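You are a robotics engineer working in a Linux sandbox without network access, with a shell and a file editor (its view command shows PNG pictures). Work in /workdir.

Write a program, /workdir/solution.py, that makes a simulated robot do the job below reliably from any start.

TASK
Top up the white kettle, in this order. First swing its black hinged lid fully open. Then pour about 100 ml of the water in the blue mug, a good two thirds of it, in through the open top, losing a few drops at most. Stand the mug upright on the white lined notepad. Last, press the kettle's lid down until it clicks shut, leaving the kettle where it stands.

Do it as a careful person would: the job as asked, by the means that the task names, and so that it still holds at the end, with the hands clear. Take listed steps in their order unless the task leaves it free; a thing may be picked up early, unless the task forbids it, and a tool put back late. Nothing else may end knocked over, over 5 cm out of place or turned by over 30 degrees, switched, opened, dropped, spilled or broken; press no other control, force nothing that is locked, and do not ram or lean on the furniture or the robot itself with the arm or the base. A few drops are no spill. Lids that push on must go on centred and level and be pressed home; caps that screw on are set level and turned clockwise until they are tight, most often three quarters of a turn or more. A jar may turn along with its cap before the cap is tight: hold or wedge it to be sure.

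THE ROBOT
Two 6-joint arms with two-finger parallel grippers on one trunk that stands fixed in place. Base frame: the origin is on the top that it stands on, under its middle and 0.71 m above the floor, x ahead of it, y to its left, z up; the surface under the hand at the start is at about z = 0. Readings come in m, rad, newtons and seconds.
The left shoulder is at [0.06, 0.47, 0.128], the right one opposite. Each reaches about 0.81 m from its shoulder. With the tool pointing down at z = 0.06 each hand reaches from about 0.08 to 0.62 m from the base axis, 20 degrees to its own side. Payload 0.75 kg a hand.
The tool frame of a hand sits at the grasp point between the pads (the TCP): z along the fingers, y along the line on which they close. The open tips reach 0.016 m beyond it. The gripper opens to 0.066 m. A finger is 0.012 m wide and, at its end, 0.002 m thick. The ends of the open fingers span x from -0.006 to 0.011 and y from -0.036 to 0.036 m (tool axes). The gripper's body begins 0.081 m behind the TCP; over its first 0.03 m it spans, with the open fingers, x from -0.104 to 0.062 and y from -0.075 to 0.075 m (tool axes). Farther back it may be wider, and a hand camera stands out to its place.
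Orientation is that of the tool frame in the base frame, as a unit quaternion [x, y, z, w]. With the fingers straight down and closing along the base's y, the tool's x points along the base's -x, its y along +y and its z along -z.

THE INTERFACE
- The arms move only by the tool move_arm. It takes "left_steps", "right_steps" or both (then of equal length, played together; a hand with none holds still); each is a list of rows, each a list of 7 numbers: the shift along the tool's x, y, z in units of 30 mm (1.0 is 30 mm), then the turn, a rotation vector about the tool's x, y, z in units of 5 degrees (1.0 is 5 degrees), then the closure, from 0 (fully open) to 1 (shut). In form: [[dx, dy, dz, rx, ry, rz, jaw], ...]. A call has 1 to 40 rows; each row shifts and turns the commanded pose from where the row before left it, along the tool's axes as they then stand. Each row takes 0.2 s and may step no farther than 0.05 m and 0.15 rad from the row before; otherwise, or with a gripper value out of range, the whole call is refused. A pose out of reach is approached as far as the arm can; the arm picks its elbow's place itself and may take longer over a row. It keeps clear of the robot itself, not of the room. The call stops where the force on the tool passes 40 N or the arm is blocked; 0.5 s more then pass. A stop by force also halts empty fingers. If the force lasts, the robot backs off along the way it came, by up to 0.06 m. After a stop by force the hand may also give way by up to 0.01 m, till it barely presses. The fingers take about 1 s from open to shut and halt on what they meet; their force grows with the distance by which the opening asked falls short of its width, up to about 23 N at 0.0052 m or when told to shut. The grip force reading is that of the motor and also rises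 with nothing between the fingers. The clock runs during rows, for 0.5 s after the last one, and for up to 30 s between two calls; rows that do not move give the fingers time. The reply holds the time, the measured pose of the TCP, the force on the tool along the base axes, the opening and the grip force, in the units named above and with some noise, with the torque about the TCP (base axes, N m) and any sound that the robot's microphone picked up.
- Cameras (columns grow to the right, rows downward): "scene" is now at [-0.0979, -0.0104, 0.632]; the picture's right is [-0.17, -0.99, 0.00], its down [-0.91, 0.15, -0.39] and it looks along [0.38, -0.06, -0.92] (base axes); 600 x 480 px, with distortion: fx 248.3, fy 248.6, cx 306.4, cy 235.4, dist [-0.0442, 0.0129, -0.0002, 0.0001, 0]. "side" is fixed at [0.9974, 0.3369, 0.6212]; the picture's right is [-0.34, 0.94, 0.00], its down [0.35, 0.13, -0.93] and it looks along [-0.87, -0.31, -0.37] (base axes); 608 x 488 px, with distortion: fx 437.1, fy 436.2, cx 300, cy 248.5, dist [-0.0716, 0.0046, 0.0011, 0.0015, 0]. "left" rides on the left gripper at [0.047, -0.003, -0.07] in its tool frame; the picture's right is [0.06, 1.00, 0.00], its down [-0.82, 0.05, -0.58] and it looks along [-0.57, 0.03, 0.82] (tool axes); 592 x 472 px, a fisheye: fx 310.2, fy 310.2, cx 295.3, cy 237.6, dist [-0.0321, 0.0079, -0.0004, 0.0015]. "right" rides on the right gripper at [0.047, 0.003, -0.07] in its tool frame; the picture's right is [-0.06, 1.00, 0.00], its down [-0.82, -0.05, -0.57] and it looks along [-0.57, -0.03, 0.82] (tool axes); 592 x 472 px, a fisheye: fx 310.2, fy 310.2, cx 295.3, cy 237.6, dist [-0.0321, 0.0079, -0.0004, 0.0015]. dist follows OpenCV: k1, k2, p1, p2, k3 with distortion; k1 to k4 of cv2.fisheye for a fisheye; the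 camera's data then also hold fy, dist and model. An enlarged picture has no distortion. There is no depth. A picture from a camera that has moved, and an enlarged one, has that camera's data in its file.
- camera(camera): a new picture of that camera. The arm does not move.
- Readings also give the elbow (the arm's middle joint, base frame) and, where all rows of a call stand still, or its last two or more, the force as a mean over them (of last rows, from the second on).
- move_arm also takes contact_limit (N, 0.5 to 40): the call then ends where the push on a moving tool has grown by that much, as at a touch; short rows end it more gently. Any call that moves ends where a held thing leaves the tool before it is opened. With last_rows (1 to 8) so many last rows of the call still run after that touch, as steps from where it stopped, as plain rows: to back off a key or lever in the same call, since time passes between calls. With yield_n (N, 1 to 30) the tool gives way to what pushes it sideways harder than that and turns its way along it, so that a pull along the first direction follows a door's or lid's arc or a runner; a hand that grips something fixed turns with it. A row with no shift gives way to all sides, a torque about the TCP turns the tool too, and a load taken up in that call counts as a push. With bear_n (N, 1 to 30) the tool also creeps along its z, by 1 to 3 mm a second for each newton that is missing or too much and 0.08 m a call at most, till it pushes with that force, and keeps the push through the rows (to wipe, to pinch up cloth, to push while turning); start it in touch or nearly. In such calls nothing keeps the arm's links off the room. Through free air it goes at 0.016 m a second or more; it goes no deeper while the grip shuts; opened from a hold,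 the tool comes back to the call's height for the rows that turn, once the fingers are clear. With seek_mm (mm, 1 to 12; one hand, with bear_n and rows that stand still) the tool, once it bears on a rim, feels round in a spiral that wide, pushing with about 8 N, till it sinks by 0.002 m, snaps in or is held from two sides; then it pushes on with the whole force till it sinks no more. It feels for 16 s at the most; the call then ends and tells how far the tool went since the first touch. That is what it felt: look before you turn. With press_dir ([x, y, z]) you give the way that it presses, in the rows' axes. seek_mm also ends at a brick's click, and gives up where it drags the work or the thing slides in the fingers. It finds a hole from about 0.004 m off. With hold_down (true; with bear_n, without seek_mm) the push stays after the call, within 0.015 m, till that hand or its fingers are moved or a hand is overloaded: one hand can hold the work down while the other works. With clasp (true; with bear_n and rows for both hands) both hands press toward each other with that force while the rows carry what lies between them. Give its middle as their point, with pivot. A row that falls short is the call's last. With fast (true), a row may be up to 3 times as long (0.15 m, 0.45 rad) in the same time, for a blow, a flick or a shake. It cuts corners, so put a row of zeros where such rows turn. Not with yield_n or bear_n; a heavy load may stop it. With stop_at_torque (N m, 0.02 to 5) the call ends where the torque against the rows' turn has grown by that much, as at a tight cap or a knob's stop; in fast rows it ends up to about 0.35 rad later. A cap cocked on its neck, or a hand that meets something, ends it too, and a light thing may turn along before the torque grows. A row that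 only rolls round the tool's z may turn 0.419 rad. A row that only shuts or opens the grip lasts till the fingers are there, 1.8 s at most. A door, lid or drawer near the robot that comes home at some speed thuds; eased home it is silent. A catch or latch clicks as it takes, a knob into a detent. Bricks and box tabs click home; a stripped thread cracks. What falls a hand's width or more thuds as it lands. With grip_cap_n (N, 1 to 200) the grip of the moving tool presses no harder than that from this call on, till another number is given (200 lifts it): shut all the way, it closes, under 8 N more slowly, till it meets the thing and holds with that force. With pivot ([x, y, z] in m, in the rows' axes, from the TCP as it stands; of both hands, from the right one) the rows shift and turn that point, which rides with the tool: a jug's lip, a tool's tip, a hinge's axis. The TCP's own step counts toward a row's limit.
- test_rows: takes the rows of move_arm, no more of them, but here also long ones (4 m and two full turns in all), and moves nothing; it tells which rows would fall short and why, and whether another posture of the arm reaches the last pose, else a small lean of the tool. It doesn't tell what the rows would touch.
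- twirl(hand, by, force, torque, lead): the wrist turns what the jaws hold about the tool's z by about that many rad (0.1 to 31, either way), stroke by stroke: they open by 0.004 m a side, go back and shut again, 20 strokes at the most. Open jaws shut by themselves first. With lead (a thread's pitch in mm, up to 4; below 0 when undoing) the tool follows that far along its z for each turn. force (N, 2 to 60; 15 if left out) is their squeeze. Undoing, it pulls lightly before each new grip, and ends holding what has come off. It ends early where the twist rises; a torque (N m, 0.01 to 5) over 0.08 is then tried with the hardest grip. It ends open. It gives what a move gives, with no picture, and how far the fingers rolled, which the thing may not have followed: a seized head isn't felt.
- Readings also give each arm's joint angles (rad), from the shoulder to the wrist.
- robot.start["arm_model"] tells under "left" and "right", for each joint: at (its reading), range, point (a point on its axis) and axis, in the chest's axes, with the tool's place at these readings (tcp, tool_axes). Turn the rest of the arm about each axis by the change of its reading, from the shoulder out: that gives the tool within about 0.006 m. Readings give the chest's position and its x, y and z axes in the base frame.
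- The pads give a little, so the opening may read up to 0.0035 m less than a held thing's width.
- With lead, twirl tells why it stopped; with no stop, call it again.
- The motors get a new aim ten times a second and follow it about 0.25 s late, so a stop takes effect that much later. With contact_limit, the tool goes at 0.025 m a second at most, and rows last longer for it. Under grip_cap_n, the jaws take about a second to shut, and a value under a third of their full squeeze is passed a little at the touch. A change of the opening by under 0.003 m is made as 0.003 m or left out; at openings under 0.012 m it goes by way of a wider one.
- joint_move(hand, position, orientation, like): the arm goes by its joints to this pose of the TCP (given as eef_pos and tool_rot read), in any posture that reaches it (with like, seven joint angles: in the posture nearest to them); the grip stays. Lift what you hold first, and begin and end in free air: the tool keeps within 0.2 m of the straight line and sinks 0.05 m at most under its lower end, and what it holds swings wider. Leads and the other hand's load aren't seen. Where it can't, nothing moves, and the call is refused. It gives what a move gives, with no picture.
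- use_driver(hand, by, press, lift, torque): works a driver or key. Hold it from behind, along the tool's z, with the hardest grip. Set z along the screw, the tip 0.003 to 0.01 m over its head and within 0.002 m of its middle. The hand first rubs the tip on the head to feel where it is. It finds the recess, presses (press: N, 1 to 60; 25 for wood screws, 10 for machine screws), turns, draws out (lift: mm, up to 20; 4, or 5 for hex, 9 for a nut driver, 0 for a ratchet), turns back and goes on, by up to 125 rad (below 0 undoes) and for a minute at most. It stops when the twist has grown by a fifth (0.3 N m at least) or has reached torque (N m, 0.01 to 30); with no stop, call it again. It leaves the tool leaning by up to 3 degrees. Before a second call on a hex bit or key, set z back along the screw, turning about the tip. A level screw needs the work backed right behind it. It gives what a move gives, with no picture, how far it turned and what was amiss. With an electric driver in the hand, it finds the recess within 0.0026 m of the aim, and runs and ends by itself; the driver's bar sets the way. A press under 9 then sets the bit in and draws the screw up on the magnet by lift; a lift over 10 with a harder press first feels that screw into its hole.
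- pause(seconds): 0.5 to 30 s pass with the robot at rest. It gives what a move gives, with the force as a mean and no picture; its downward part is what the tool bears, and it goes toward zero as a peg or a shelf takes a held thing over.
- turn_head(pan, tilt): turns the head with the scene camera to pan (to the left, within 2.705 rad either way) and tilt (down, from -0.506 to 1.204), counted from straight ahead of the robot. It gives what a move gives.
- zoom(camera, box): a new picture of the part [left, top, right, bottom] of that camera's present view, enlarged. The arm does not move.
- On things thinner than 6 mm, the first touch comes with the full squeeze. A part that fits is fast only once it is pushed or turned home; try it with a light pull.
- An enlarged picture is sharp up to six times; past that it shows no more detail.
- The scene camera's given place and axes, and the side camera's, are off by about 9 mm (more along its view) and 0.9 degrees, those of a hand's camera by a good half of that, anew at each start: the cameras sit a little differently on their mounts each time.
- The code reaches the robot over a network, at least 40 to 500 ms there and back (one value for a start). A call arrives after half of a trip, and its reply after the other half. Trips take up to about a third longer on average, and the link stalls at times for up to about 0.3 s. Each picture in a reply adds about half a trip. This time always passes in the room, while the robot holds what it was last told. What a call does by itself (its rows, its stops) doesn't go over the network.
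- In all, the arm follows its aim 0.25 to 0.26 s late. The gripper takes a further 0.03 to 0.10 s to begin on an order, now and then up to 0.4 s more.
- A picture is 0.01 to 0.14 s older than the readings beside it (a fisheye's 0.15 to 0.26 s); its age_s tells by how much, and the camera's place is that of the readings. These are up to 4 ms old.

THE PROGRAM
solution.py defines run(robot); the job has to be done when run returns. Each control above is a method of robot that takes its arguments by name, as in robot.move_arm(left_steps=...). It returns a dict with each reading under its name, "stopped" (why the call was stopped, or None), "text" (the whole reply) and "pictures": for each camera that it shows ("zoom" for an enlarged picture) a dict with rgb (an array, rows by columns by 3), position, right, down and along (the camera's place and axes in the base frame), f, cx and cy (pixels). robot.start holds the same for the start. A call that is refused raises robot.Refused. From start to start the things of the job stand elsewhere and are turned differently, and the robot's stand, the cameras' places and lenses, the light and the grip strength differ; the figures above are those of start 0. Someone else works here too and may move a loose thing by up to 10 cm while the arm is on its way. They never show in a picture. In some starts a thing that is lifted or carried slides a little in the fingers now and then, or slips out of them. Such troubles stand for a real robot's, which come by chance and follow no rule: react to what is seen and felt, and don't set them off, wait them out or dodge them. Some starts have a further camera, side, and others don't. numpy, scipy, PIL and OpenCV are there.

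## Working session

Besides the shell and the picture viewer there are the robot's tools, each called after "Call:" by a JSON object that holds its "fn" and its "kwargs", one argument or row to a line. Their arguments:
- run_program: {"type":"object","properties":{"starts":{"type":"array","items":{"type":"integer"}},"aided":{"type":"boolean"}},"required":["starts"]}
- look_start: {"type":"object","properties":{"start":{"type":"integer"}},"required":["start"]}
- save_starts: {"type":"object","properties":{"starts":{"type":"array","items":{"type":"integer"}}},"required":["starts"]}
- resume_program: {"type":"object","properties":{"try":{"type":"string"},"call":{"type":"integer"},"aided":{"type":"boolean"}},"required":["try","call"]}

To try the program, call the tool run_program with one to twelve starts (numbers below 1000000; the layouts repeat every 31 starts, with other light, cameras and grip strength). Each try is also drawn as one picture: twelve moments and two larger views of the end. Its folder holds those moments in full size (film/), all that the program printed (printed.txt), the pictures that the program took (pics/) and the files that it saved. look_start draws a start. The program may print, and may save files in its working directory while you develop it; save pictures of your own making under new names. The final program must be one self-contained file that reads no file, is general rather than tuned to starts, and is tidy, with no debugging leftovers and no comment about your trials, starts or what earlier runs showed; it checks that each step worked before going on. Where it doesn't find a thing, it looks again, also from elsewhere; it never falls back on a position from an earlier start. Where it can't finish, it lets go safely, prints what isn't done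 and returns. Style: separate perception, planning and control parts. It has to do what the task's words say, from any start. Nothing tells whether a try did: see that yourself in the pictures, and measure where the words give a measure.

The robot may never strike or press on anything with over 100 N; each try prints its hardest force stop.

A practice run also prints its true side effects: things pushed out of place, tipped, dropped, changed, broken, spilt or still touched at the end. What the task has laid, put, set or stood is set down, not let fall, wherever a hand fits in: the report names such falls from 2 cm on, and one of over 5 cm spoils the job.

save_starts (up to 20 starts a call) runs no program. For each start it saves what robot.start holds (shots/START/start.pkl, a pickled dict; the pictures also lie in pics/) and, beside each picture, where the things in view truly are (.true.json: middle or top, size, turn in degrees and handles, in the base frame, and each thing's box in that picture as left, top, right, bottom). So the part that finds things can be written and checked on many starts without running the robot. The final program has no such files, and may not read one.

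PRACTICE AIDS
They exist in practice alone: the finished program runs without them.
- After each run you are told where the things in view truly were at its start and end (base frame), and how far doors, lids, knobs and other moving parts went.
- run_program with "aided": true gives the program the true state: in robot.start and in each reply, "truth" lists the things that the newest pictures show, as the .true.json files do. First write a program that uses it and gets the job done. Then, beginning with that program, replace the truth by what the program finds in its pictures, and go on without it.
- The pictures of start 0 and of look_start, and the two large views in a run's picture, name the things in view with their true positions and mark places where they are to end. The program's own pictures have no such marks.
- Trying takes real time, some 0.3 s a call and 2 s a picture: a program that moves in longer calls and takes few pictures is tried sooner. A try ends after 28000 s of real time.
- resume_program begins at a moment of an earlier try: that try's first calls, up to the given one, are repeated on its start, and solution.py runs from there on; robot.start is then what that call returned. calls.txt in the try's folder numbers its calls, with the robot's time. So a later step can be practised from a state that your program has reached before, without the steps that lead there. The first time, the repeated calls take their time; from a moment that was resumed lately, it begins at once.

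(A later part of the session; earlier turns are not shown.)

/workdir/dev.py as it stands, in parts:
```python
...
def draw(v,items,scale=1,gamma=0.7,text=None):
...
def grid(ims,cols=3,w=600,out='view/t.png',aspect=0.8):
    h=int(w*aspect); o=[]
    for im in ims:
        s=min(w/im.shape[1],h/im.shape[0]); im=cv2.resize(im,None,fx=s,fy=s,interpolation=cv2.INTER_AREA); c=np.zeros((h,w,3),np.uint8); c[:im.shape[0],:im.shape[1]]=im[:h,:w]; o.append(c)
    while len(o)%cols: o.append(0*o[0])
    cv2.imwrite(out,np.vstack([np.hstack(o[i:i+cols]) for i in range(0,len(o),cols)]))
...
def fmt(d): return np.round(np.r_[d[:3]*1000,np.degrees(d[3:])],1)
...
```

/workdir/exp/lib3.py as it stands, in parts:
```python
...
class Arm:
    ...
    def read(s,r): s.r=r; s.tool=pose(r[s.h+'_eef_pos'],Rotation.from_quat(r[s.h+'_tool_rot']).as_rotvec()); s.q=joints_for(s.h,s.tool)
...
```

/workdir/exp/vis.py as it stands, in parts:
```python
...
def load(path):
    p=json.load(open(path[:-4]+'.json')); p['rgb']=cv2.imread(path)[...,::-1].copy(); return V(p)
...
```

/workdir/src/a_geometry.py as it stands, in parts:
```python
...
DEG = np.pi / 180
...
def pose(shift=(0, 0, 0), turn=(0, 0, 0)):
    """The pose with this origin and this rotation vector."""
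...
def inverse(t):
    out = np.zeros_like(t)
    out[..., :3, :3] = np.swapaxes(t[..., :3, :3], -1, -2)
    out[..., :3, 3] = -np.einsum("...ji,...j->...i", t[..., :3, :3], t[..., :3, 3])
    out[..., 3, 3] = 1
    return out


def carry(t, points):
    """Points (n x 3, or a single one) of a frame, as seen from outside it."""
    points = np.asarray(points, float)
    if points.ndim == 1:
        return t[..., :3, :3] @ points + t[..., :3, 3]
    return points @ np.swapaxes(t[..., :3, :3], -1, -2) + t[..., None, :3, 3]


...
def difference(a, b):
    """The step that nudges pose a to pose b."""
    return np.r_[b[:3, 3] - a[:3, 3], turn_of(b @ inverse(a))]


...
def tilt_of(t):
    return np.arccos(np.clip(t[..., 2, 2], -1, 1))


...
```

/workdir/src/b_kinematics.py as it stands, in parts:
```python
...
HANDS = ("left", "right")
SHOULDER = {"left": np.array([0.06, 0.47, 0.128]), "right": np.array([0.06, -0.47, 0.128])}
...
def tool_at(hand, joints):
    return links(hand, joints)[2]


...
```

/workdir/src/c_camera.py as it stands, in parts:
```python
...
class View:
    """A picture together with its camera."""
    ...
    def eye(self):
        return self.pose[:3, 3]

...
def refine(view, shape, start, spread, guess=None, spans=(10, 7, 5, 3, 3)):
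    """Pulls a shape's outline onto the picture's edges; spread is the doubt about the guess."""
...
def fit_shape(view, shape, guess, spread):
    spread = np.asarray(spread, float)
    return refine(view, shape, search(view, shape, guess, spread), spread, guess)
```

```bash
cd /workdir && cat > exp/an1.py <<'E'
for f in 'src/a_geometry.py src/b_kinematics.py src/b_solids.py src/c_camera.py exp/shapes0.py dev.py'.split(): exec(open(f).read())
from scipy.optimize import least_squares
def torques(q,m):
    # gravity torque per joint for mass m at the mug, plus hand mass
    return None
for run in sys.argv[1:]:
    L=pickle.load(open(f'runs/{run}/log.pkl','rb')); i0=[i for i,(k,r) in enumerate(L) if k=='grasp'][0]; G=L[i0][1]
    D=[]
    for k,r in L[i0-3:]:
        if k=='look' and 'mug' in r['truth']:
            D.append((r['q'],r['truth']['mug'],r))
    r=D[2][2]; v=View(r['pic']); v.pose=r['pose']; F=fit_shape(v,mug_edges,r['tool']@inverse(G),[0.004]*3+[0.05]*3); H=inverse(r['tool'])@F.pose; print('ingrip',fmt(difference(inverse(G),H)),F.share)
    Q=np.array([d[0] for d in D]); C=np.array([d[1]['centre'] for d in D]); Hd=np.array([d[1]['handles'][0] for d in D]); tl=np.array([d[1]['tilt'] for d in D])
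    def jac(Q):
        f=lambda Q:np.stack([carry(tool_at('right',Q)@H,Z*0.045)[:,2],carry(tool_at('right',Q),[-0.02,0,-0.1])[:,2]],-1)
        return np.stack([(f(Q+1e-5*e)-f(Q))/1e-5 for e in np.eye(6)],1)
    J=jac(Q); tau=-9.8*(0.45*J[...,0]+0.6*J[...,1])
    def pred(x,mode):
        dq=x[:6]+ (x[12:18]*tau if mode>=1 else 0)+(x[18:24]*np.tanh(tau/0.03) if mode>=2 else 0)
        M=tool_at('right',Q+dq)@H@pose(x[6:9],x[9:12]); return M
    def res(x,mode):
        M=pred(x,mode); return np.r_[(carry(M,[0.019,0,0.0475])-C).ravel()/0.001,(carry(M,[0.053,0,0.056])-Hd).ravel()/0.001,(tilt_of(M)/DEG-tl)/0.5,x/np.r_[[0.04]*6,[0.002]*3,[0.015]*3,[0.05]*6,[0.03]*6]]
    M=pred(np.zeros(24),0); E=(C-carry(M,[0.019,0,0.0475]))*1000
    for q,e,t,m in zip(Q,E,tl,M): print(np.round(q,2),np.round(e,1),t,np.round(tilt_of(m)/DEG,1))
    for mode in (0,1,2):
        o=least_squares(res,np.zeros(24),args=(mode,)); n=len(Q); print(mode,'rms mm',np.round(np.std(o.fun[:3*n].reshape(n,3),0),2),'tilt',np.round(np.std(o.fun[6*n:7*n])*0.5,2),'off',np.round(o.x[:6]/DEG,1),'grip',fmt(o.x[6:12]),'comp',np.round(o.x[12:18]/DEG,2),'play',np.round(o.x[18:]/DEG,2))
E
python3 exp/an1.py 013_start0 013_start7
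```

```text
ingrip [ 1.1  1.1 -0.4 -0.5  0.1 -0.1] 0.6818181818181818
[ 1.42 -0.17  2.29 -0.03  1.03  0.17] [-4.9 -0.9 -1.6] 0 1.2
[ 1.43 -0.28  2.02 -0.03  1.45  0.17] [-5.5 -0.5 -2.6] 3 3.0
[ 0.76  0.18  1.08 -0.01  1.9  -0.85] [-2.1  0.6 -2.1] 2 1.5
[ 0.77  0.24  1.01 -0.01  1.91 -1.3 ] [-2.7  0.3 -2.7] 2 1.7
[ 0.75  0.38  0.76 -0.01  2.02 -0.32] [-1.8  0.8 -2.1] 2 1.3
[ 0.69 -0.19  1.49  0.26  2.02 -1.86] [-5.5 -0.   1.5] 19 17.4
[ 0.93  0.27  1.01 -0.    1.89 -1.08] [-2.8 -0.1 -1.9] 3 2.1
[ 0.74 -0.61  1.99 -0.01  1.78 -2.78] [-4.7  0.7 -1.5] 2 1.5
[ 0.86  0.03  1.39 -0.16  1.19 -1.88] [-0.6 -0.4 -3.1] 31 32.0
[ 1.23 -0.12  1.28 -0.02  2.03 -0.43] [-4.5 -0.3 -2. ] 3 3.1
[ 0.58  0.26  1.08 -0.15  2.07  0.84] [-0.4 -0.4 -3. ] 16 17.1
[ 1.31 -0.23  1.42 -0.29  2.14  1.14] [-2.3 -0.9 -3.1] 16 17.7
[ 1.12 -0.55  2.17 -0.55  1.3   0.89] [-3.1 -0.1 -6.4] 32 33.1
[ 1.02  0.13  0.92 -0.01  2.11 -0.02] [-1.5  0.3 -2.4] 2 1.1
[ 1.03 -0.08  1.25 -0.01  2.01 -1.74] [-4.3 -1.5 -1.5] 3 2.9
[ 1.52 -0.04  1.31 -0.01  1.88 -0.47] [-4.9 -1.8 -2.1] 2 0.8
[ 1.23  0.21  1.2  -0.53  1.48 -1.58] [-0.6 -2.4 -5.2] 32 33.4
[ 1.46 -0.16  1.73 -0.01  1.58 -1.72] [-5.  -2.9 -2.6] 1 1.3
[ 1.31 -0.05  1.24 -0.01  1.97 -0.81] [-3.8 -1.3 -2.6] 2 1.6
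[ 1.21  0.26  1.37 -0.36  1.99  0.44] [-1.9 -1.7 -4.5] 32 33.6
[ 0.94 -0.11  1.67 -0.01  1.62 -1.22] [-4.3 -0.2 -2. ] 3 2.8
[ 0.68  0.15  1.26 -0.01  1.75 -2.39] [-2.8 -0.3 -0.6] 1 1.6
[ 0.65  0.16  1.09 -0.26  2.09 -0.76] [-2.3  0.1 -4. ] 17 17.5
[ 1.36 -0.31  1.71 -0.01  1.77  0.52] [-5.1 -0.1 -3. ] 3 1.6
[ 1.16 -0.07  1.4   0.28  1.75  0.98] [-2.5  1.2  1. ] 18 16.2
[ 0.35 -0.07  1.59 -0.01  1.34  1.24] [ 0.2  1.6 -0.9] 17 16.9
[ 0.87  0.27  1.27 -0.04  1.04  1.59] [0.8 0.8 0.7] 33 32.6
[ 0.33 -0.63  1.96  0.6   1.91  1.98] [-0.5  1.8  2.3] 35 33.1
0 rms mm [6.78 5.51 2.23] tilt 0.6 off [-0.8 -0.3  0.3  1.8  0.   2.7] grip [ 6.5  1.5 -1.4 -0.   0.7  0.1] comp [0. 0. 0. 0. 0. 0.] play [0. 0. 0. 0. 0. 0.]
1 rms mm [6.79 5.46 2.23] tilt 0.61 off [-0.8 -0.7  0.4  1.9 -0.2  2.7] grip [ 6.4  1.3 -0.8 -0.1  0.7  0.1] comp [ 0.    0.07  0.03 -0.06 -0.29  3.19] play [0. 0. 0. 0. 0. 0.]
2 rms mm [6.78 5.46 2.23] tilt 0.59 off [-0.8 -0.4  0.3  1.9 -0.2  2.8] grip [ 6.4  1.2 -0.7 -0.1  0.7  0.1] comp [ 0.    0.07  0.02 -0.06 -0.13  0.59] play [-0.   -0.23  0.17 -0.04 -0.07  0.44]
ingrip [-0.5  1.2 -1.5 -0.4 -1.1  0. ] 0.7256637168141593
[ 1.81 -0.22  2.34  0.06  1.11 -0.09] [-11.4  24.6   1.3] 1 5.4
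[ 1.81 -0.33  2.05  0.06  1.55 -0.07] [-8.9 23.2  0.6] 1 7.1
[ 0.75  0.41  0.72 -0.01  2.01  0.7 ] [-0.8  9.1 -2. ] 7 0.9
[ 0.9  -0.12  1.34 -0.01  1.96 -1.08] [ 2.5 11.2  2.3] 3 1.9
[ 0.92 -0.69  2.11 -0.11  1.47 -2.09] [ 1.7 11.7  6.4] 20 15.0
[ 1.48  0.23  0.84 -0.02  2.09 -1.5 ] [-7.  19.9  2.5] 3 1.6
[ 1.66 -0.32  1.66 -0.15  1.6  -1.38] [-9.9 20.   9. ] 19 14.3
[ 0.83 -0.13  1.38  0.29  2.   -0.15] [ 1.5 10.3 -3. ] 13 16.9
[ 0.95  0.56  0.54 -0.    2.07  0.5 ] [-2.8 12.6 -1.1] 6 0.5
[ 1.06 -0.64  2.01 -0.01  1.79 -0.88] [ 3.4 12.5  3.8] 4 1.0
[ 0.98  0.14  1.22 -0.22  1.26 -0.2 ] [-3.9 14.5 13.6] 38 33.2
[ 1.    0.2   1.31 -0.24  1.83 -1.58] [ 1.3 14.4  1.5] 18 16.9
[ 1.44 -0.28  1.81 -0.32  1.15 -2.09] [-12.5  19.5  11.8] 36 31.0
[ 1.01 -0.61  2.11 -0.01  1.66 -1.39] [ 3.2 12.8  2.5] 4 1.0
[ 1.14  0.19  1.31  0.47  2.02 -0.46] [ -4.8  15.2 -10.2] 29 33.8
[ 1.15  0.05  1.11 -0.01  2.03 -0.06] [-0.9 13.3  1.4] 4 1.3
[ 1.47  0.13  1.11 -0.01  1.93  1.04] [-6.1 17.5 -2.9] 6 1.5
[0.41 0.31 1.14 0.01 1.98 1.74] [ -0.3   2.6 -10.5] 13 16.4
[ 0.58 -0.06  1.47  0.29  1.74  2.65] [  1.    8.2 -10. ] 12 15.5
[ 0.78  0.01  1.46 -0.27  1.8   2.62] [ 4.   7.7 -4.6] 21 18.3
[ 1.1   0.3   1.28 -0.42  2.    1.9 ] [-0.8 11.6 -6.4] 35 35.3
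[ 0.98  0.06  1.48 -0.01  1.64  0.39] [ 1.9 12.9  0.1] 5 1.3
[ 0.8   0.18  1.22 -0.01  1.75 -0.68] [2.5 9.7 2.6] 5 0.7
[ 1.    0.17  1.15 -0.3   1.97 -0.09] [ 0.4 11.7  5.5] 20 17.4
[ 0.79  0.07  1.29 -0.01  1.83 -1.23] [ 3.2 10.5  2.2] 4 2.5
[ 1.03  0.23  0.9   0.54  1.77 -0.13] [-2.7 15.6 -1.6] 33 33.6
[ 1.05 -0.39  1.9  -0.    1.67 -0.51] [ 3.1 13.1  3.8] 4 1.1
[ 1.03  0.06  1.42 -0.01  1.68  0.16] [ 2.  13.2  1.7] 5 0.4
0 rms mm [6.86 6.1  2.15] tilt 0.83 off [ 2.8 -0.3 -0.9 -2.8 -2.3  7.4] grip [13.8  6.1 -8.   0.2  0.3 -2.6] comp [0. 0. 0. 0. 0. 0.] play [0. 0. 0. 0. 0. 0.]
1 rms mm [6.91 6.17 1.74] tilt 0.78 off [ 2.8 -1.1 -1.1 -2.7 -2.1  7.3] grip [ 14.    6.3 -11.4   0.4   0.5  -2.6] comp [-0.    0.14 -0.05  1.23  0.48  7.36] play [0. 0. 0. 0. 0. 0.]
2 rms mm [6.97 6.06 1.83] tilt 0.76 off [ 2.7 -0.7 -0.6 -2.8 -2.2  7.3] grip [ 14.2   6.2 -11.1   0.3   0.5  -2.6] comp [ 0.    0.14 -0.05  0.52 -0.02 -1.99] play [-0.   -0.42 -0.36  0.21  0.21  1.31]
```

```bash
cd /workdir && sed -i 's/\[0.053,0,0.056\]/[0.0725,0,0.056]/; s/^    for q,e,t,m in zip.*$//' exp/an1.py && python3 exp/an1.py 013_start0 013_start7
cat > exp/an2.py <<'E'
for f in 'src/a_geometry.py src/b_kinematics.py src/b_solids.py src/c_camera.py exp/shapes0.py dev.py'.split(): exec(open(f).read())
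for run in sys.argv[1:]:
    L=pickle.load(open(f'runs/{run}/log.pkl','rb'))
    for h in HANDS:
        R=[r for k,r in L if k=='move' and r['h']==h and len(r['aims'])>4 and (h=='left' or r['tag']=='carry')]
        A=np.array([r['aims'][-1] for r in R]); Q=np.array([r['q'] for r in R]); S=np.array([r['aims'][-1]-r['aims'][-4] for r in R]); 
        f=lambda Q:carry(tool_at(h,Q),Z*0.03)[:,2]; J=np.stack([(f(Q+1e-5*e)-f(Q))/1e-5 for e in np.eye(6)],1)
        print(run,h,len(R))
        for j in range(6):
            ok=np.abs(S[:,j])>0.02; B=np.c_[np.sign(S[ok,j]),J[ok,j],np.ones(ok.sum()),np.sign(S[ok,j])*np.abs(J[ok,j])]; y=(A-Q)[ok,j]/DEG
            if j in(0,5) : B=B[:,[0,2]]
            c=np.linalg.lstsq(B,y,rcond=None)[0]; print('  ',j,ok.sum(),np.round(c,2),'rms',np.round(np.sqrt(np.mean(y*y)),2),'->',np.round(np.std(y-B@c),2))
E
python3 exp/an2.py 013_start0 013_start7
```

```text
ingrip [ 1.1  1.1 -0.4 -0.5  0.1 -0.1] 0.6818181818181818
0 rms mm [0.61 0.64 0.51] tilt 0.37 off [-0.8 -0.3  0.2  1.8  0.1  2. ] grip [-2.3  1.1 -1.7 -0.1  0.1 -0.6] comp [0. 0. 0. 0. 0. 0.] play [0. 0. 0. 0. 0. 0.]
1 rms mm [0.61 0.53 0.52] tilt 0.38 off [-0.8 -0.5  0.4  1.9 -0.1  2. ] grip [-2.4  1.  -1.2 -0.1  0.1 -0.6] comp [ 0.    0.05  0.01 -0.03 -0.23  3.19] play [0. 0. 0. 0. 0. 0.]
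2 rms mm [0.6  0.55 0.51] tilt 0.36 off [-0.8 -0.3  0.3  1.9 -0.1  2. ] grip [-2.4  0.8 -1.2 -0.2  0.1 -0.6] comp [-0.    0.05 -0.01 -0.01 -0.09  0.62] play [ 0.   -0.18  0.16 -0.05 -0.06  0.43]
ingrip [-0.5  1.2 -1.5 -0.4 -1.1  0. ] 0.7256637168141593
0 rms mm [2.51 4.17 1.65] tilt 0.75 off [ 2.7 -0.2 -1.  -2.7 -2.2  8. ] grip [ 4.9  7.1 -8.4  0.3 -0.4 -2.1] comp [0. 0. 0. 0. 0. 0.] play [0. 0. 0. 0. 0. 0.]
1 rms mm [2.2  4.21 1.36] tilt 0.71 off [ 2.7 -1.  -1.  -2.7 -2.   7.9] grip [  5.2   7.3 -11.7   0.4  -0.2  -2.2] comp [ 0.    0.11 -0.08  1.21  0.52  7.02] play [0. 0. 0. 0. 0. 0.]
2 rms mm [2.15 4.17 1.36] tilt 0.68 off [ 2.7 -0.6 -0.6 -2.7 -2.   8. ] grip [  5.3   7.2 -11.4   0.4  -0.2  -2.2] comp [ 0.    0.12 -0.08  0.53  0.02 -1.98] play [-0.   -0.36 -0.36  0.2   0.22  1.22]
013_start0 left 26
   0 14 [0.34 0.43] rms 0.6 -> 0.26
   1 24 [-0.24  2.74  0.33  2.44] rms 0.91 -> 0.3
   2 24 [0.01 1.   0.12 1.59] rms 0.58 -> 0.24
   3 19 [ 0.16  0.71 -0.59  1.16] rms 0.69 -> 0.24
   4 19 [ 0.18 -0.31  0.2   1.68] rms 0.47 -> 0.32
   5 22 [0.24 0.2 ] rms 0.45 -> 0.3
013_start0 right 26
   0 19 [ 0.08 -0.57] rms 0.62 -> 0.18
   1 24 [0.03 4.83 0.24 3.2 ] rms 1.15 -> 0.14
   2 25 [ 0.48  0.88 -0.01 -0.14] rms 0.6 -> 0.25
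   3 16 [  0.34  22.07   0.57 -19.2 ] rms 0.69 -> 0.18
   4 19 [ 0.19  3.26 -0.08  3.05] rms 0.55 -> 0.3
   5 26 [ 0.36 -0.32] rms 0.51 -> 0.26
013_start7 left 18
   0 13 [0.36 0.34] rms 0.62 -> 0.22
   1 13 [ 3.18  9.21  3.31 -4.58] rms 1.49 -> 0.24
   2 15 [-1.16  1.15  0.46  4.83] rms 0.59 -> 0.36
   3 13 [ 0.1  -2.11 -0.48  5.09] rms 0.82 -> 0.29
   4 12 [ 0.8   2.07 -0.31 -9.79] rms 0.48 -> 0.27
   5 16 [0.29 0.27] rms 0.52 -> 0.23
013_start7 right 26
   0 18 [ 0.13 -0.45] rms 0.48 -> 0.19
   1 23 [ 0.07  3.07 -0.03  2.79] rms 1.27 -> 0.22
   2 21 [ 0.58  3.21  0.34 -0.03] rms 0.86 -> 0.25
   3 17 [ -0.14 -94.84   0.36 105.86] rms 0.72 -> 0.18
   4 21 [ 0.29  8.68  0.07 -5.61] rms 0.42 -> 0.17
   5 25 [ 0.37 -0.43] rms 0.56 -> 0.24
```

```bash
cd /workdir && cat >> exp/an1.py <<'E'
    o=least_squares(res,np.zeros(24),args=(0,),loss='cauchy',f_scale=1.5); print(np.round(o.x[:6]/DEG,1),fmt(o.x[6:12]))
    for i,d in enumerate(D):
        r=d[2]; v=View(r['pic']); v.pose=r['pose']; F=refine(v,mug_edges,r['tool']@H,np.array([0.004]*3+[0.1]*3))
        print(np.round(d[0],2),np.round(o.fun[3*i:3*i+3],1),np.round(o.fun[6*n+i]*.5,1),fmt(difference(H,inverse(r['tool'])@F.pose)),round(F.share,2))
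E
python3 exp/an1.py 013_start7
```

```text
ingrip [-0.5  1.2 -1.5 -0.4 -1.1  0. ] 0.7256637168141593
0 rms mm [2.51 4.17 1.65] tilt 0.75 off [ 2.7 -0.2 -1.  -2.7 -2.2  8. ] grip [ 4.9  7.1 -8.4  0.3 -0.4 -2.1] comp [0. 0. 0. 0. 0. 0.] play [0. 0. 0. 0. 0. 0.]
1 rms mm [2.2  4.21 1.36] tilt 0.71 off [ 2.7 -1.  -1.  -2.7 -2.   7.9] grip [  5.2   7.3 -11.7   0.4  -0.2  -2.2] comp [ 0.    0.11 -0.08  1.21  0.52  7.02] play [0. 0. 0. 0. 0. 0.]
2 rms mm [2.15 4.17 1.36] tilt 0.68 off [ 2.7 -0.6 -0.6 -2.7 -2.   8. ] grip [  5.3   7.2 -11.4   0.4  -0.2  -2.2] comp [ 0.    0.12 -0.08  0.53  0.02 -1.98] play [-0.   -0.36 -0.36  0.2   0.22  1.22]
[ 3.3 -0.2 -0.7 -3.3 -2.5 -0.2] [  2.2   0.9  -7.1   0.1  -0.2 -10.9]
[ 1.81 -0.22  2.34  0.06  1.11 -0.09] [ 7.3 -7.6 -2.3] -0.4 [ 0.1 -0.4 -0.3  0.4  0.   0. ] 0.72
[ 1.81 -0.33  2.05  0.06  1.55 -0.07] [ 7.2 -8.7 -1.2] 1.3 [ 0. -0.  0.  0.  0.  0.] 0.72
[ 0.75  0.41  0.72 -0.01  2.01  0.7 ] [-0.1  5.6  1.1] -1.3 [-0.  0. -0. -0. -0.  0.] 0.73
[ 0.9  -0.12  1.34 -0.01  1.96 -1.08] [ 2.6  2.1 -0.1] 0.1 [-0.1  0.1  0.2 -0.1  0.1 -0. ] 0.73
[ 0.92 -0.69  2.11 -0.11  1.47 -2.09] [ 6.2  1.9 -1.6] -0.7 [-0.1  0.1  0.2 -0.1  0.1 -0. ] 0.71
[ 1.48  0.23  0.84 -0.02  2.09 -1.5 ] [-2.5 -6.  -0.9] 0.2 [-0.3  0.5 -0.  -0.3 -0.  -0. ] 0.72
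[ 1.66 -0.32  1.66 -0.15  1.6  -1.38] [ 3.1 -4.5 -1.2] -0.0 [-0.3  0.5  0.2 -0.4  0.1 -0. ] 0.73
[ 0.83 -0.13  1.38  0.29  2.   -0.15] [ 1.6 -0.4 -0.4] -0.0 [-0.2  0.4  0.4 -0.3  0.1 -0. ] 0.73
[ 0.95  0.56  0.54 -0.    2.07  0.5 ] [-2.4  2.7  0.8] -1.1 [ 0.   0.2  0.4 -0.2  0.2 -0. ] 0.75
[ 1.06 -0.64  2.01 -0.01  1.79 -0.88] [ 7.5 -1.6 -1.5] -0.1 [-0.1  0.3  0.3 -0.3  0.2 -0. ] 0.72
[ 0.98  0.14  1.22 -0.22  1.26 -0.2 ] [-0.4  7.3 -0.4] -0.2 [ 0.4  0.3  0.1 -0.2  0.4 -0. ] 0.69
[ 1.    0.2   1.31 -0.24  1.83 -1.58] [0.6 4.6 1.3] -0.6 [ 0.2  0.3  0.3 -0.3  0.3 -0. ] 0.74
[ 1.44 -0.28  1.81 -0.32  1.15 -2.09] [ 0.4 -0.7 -0.9] -0.6 [ 0.1  0.3  0.1 -0.3  0.2 -0. ] 0.72
[ 1.01 -0.61  2.11 -0.01  1.66 -1.39] [ 6.6 -0.5 -0.8] -0.2 [ 0.1  0.5  0.2 -0.4  0.3 -0. ] 0.7
[ 1.14  0.19  1.31  0.47  2.02 -0.46] [-1.1 -5.4  2.2] 0.2 [ 0.3  0.4  0.2 -0.3  0.4 -0. ] 0.74
[ 1.15  0.05  1.11 -0.01  2.03 -0.06] [ 0.8 -1.  -0.3] -0.2 [ 0.5  0.3  0.1 -0.2  0.5 -0. ] 0.73
[ 1.47  0.13  1.11 -0.01  1.93  1.04] [-0.2 -7.6  0.3] -0.5 [ 0.4  0.4  0.2 -0.3  0.4 -0. ] 0.73
[0.41 0.31 1.14 0.01 1.98 1.74] [2.1 8.8 3.1] 0.8 [ 0.4  0.3 -0.  -0.3  0.4 -0. ] 0.71
[ 0.58 -0.06  1.47  0.29  1.74  2.65] [-2.2  5.   1.9] 0.5 [ 0.3  0.4  0.1 -0.3  0.4 -0. ] 0.74
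[ 0.78  0.01  1.46 -0.27  1.8   2.62] [1.  4.4 0.4] -0.7 [ 0.4  0.3  0.3 -0.3  0.4 -0. ] 0.73
[ 1.1   0.3   1.28 -0.42  2.    1.9 ] [ 1.  -1.3  2.3] 0.7 [ 0.7 -0.   0.1 -0.1  0.6 -0. ] 0.66
[ 0.98  0.06  1.48 -0.01  1.64  0.39] [0.9 1.1 0.4] -0.3 [ 0.7  0.1  0.2 -0.1  0.6 -0. ] 0.74
[ 0.8   0.18  1.22 -0.01  1.75 -0.68] [0.6 7.3 0.7] -0.6 [ 0.7  0.3  0.  -0.2  0.6 -0. ] 0.76
[ 1.    0.17  1.15 -0.3   1.97 -0.09] [ 2.7  2.5 -0.4] -0.5 [ 0.7  0.4  0.  -0.3  0.6 -0. ] 0.68
[ 0.79  0.07  1.29 -0.01  1.83 -1.23] [1.  5.7 0.1] -1.1 [ 0.6  0.4  0.3 -0.3  0.6 -0. ] 0.73
[ 1.03  0.23  0.9   0.54  1.77 -0.13] [-6.4 -0.4 -0.1] -0.3 [ 0.8  0.2 -0.  -0.1  0.7 -0. ] 0.72
[ 1.05 -0.39  1.9  -0.    1.67 -0.51] [ 5.2 -0.4 -1.4] -0.2 [ 0.8  0.2  0.3 -0.2  0.8 -0. ] 0.7
[ 1.03  0.06  1.42 -0.01  1.68  0.16] [-0.2  1.3 -0.2] 0.3 [ 0.9  0.3  0.1 -0.2  0.8 -0. ] 0.73
```

```bash
cd /workdir && cat > exp/an3.py <<'E'
for f in 'src/a_geometry.py src/b_kinematics.py src/b_solids.py src/c_camera.py exp/shapes0.py dev.py'.split(): exec(open(f).read())
from scipy.optimize import least_squares
for run in sys.argv[1:]:
    L=pickle.load(open(f'runs/{run}/log.pkl','rb')); i0=[i for i,(k,r) in enumerate(L) if k=='grasp'][0]; G=L[i0][1]
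    D=[]
    for k,r in L[i0-6:]:
        if k=='move': last=r['aims'][-1]-r['aims'][max(-4,-len(r['aims']))]
        if k=='look' and 'mug' in r['truth']: D.append((r['q'],r['truth']['mug'],r,last))
    D=D[-27:]; H=inverse(G); S=np.tanh(np.array([d[3] for d in D])/0.01)
    Q=np.array([d[0] for d in D]); C=np.array([d[1]['centre'] for d in D]); Hd=np.array([d[1]['handles'][0] for d in D]); tl=np.array([d[1]['tilt'] for d in D]); n=len(Q)
    def pred(x,mode):
        dq=x[:6]+(x[12:18]*(Q-Q.mean(0)) if 'g' in mode else 0)+(x[18:24]*S if 'b' in mode else 0)
        M=tool_at('right',Q+dq)@H@pose(x[6:9],x[9:12])
        return pose(SHOULDER['right']+x[24:27],x[27:30])@pose(-SHOULDER['right'])@M if 's' in mode else M
    def res(x,mode):
        M=pred(x,mode); return np.r_[(carry(M,[0.019,0,0.0475])-C).ravel()/0.001,(carry(M,[0.0725,0,0.056])-Hd).ravel()/0.001,(tilt_of(M)/DEG-tl)/0.5,x/np.r_[[0.04]*5,0.02,[0.002]*3,0.015,0.015,0.3,[0.05]*6,[0.03]*6,[0.02]*3,0.02,0.02,0.001]]
    for mode in ('','g','b','s','gbs'):
        o=least_squares(res,np.zeros(30),args=(mode,)); print(mode,'rms mm',np.round(np.std(o.fun[:3*n].reshape(n,3),0),2),'tilt',np.round(np.std(o.fun[6*n:7*n])*0.5,2),'off',np.round(o.x[:6]/DEG,1),'grip',fmt(o.x[6:12]),'gain',np.round(o.x[12:18],3),'play',np.round(o.x[18:24]/DEG,2),'base',fmt(o.x[24:]))
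E
python3 exp/an3.py 013_start0 013_start7
```

```text
 rms mm [0.62 0.63 0.48] tilt 0.36 off [-0.8 -0.3  0.2  1.8  0.1 -0. ] grip [-1.  -1.  -1.5 -0.6  0.2 -2.5] gain [0. 0. 0. 0. 0. 0.] play [0. 0. 0. 0. 0. 0.] base [0. 0. 0. 0. 0. 0.]
g rms mm [0.53 0.46 0.47] tilt 0.37 off [-0.8 -0.2  0.2  1.8  0.1 -0. ] grip [-1.  -1.  -1.3 -0.6  0.2 -2.5] gain [ 0.004  0.005  0.004 -0.001  0.005  0.   ] play [0. 0. 0. 0. 0. 0.] base [0. 0. 0. 0. 0. 0.]
b rms mm [0.58 0.54 0.45] tilt 0.37 off [-0.8 -0.3  0.3  1.8  0.  -0. ] grip [-1.  -1.1 -1.3 -0.6  0.2 -2.5] gain [ 0. -0. -0. -0.  0.  0.] play [ 0.04  0.07  0.06  0.01  0.03 -0.  ] base [0. 0. 0. 0. 0. 0.]
s rms mm [0.47 0.44 0.49] tilt 0.36 off [-0.6  0.   0.2  1.8  0.  -0. ] grip [-0.9 -1.  -1.8 -0.6  0.2 -2.7] gain [ 0. -0.  0.  0. -0.  0.] play [-0.  0.  0. -0.  0. -0.] base [ 0.6 -1.1  0.3  0.2 -0.1 -0. ]
gbs rms mm [0.37 0.3  0.36] tilt 0.36 off [-0.6 -0.2 -0.1  1.8  0.2 -0. ] grip [-0.9 -1.  -1.3 -0.5  0.2 -2.7] gain [ 0.002 -0.002  0.004 -0.     0.004  0.002] play [ 0.03  0.08  0.04  0.04 -0.   -0.07] base [ 0.2 -1.3 -0.7  0.   0.2 -0. ]
 rms mm [2.25 4.08 1.72] tilt 0.78 off [ 2.7 -0.4 -0.4 -2.6 -2.7 -0.7] grip [  1.7   3.2  -5.    1.3  -0.7 -11.2] gain [0. 0. 0. 0. 0. 0.] play [0. 0. 0. 0. 0. 0.] base [0. 0. 0. 0. 0. 0.]
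g rms mm [2.54 3.58 1.2 ] tilt 0.69 off [ 2.7 -0.9  0.  -2.7 -3.1 -0.7] grip [  1.2   3.4  -6.1   1.5  -0.3 -11.1] gain [ 0.015 -0.001 -0.013 -0.016 -0.011 -0.   ] play [0. 0. 0. 0. 0. 0.] base [0. 0. 0. 0. 0. 0.]
b rms mm [2.11 3.94 1.54] tilt 0.81 off [ 2.6 -0.5 -0.5 -2.5 -2.7 -0.7] grip [  1.6   3.3  -6.    1.4  -0.6 -11.1] gain [ 0. -0.  0. -0. -0.  0.] play [ 0.1   0.23  0.2  -0.26  0.18 -0.22] base [0. 0. 0. 0. 0. 0.]
s rms mm [0.46 0.46 0.41] tilt 0.39 off [ 1.1  0.1 -0.3 -3.8 -4.  -0.4] grip [-0.2  3.  -1.2  1.4  0.3 -9.3] gain [ 0. -0. -0. -0.  0. -0.] play [-0.  0. -0.  0.  0. -0.] base [-15.9   2.7  -0.3  -0.1   0.1   0. ]
gbs rms mm [0.41 0.4  0.35] tilt 0.37 off [ 1.1 -0.2 -0.4 -3.8 -3.9 -0.4] grip [-0.2  3.  -1.2  1.3  0.2 -9.3] gain [ 0.003 -0.001  0.     0.001  0.001  0.001] play [0.02 0.06 0.06 0.01 0.01 0.04] base [-15.7   2.8  -0.5  -0.3   0.3   0. ]
```

```bash
cd /workdir && python3 - <<'E'
for f in 'src/a_geometry.py src/b_kinematics.py src/b_solids.py src/c_camera.py exp/shapes0.py dev.py'.split(): exec(open(f).read())
L=pickle.load(open('runs/013_start0/log.pkl','rb'))
ims=[draw(View(r['pic']),[],text=str(i)) for i,(k,r) in enumerate(L) if k=='look' and r['h']=='left']
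grid(ims,5,390)
E
```

```text
(no output)
```

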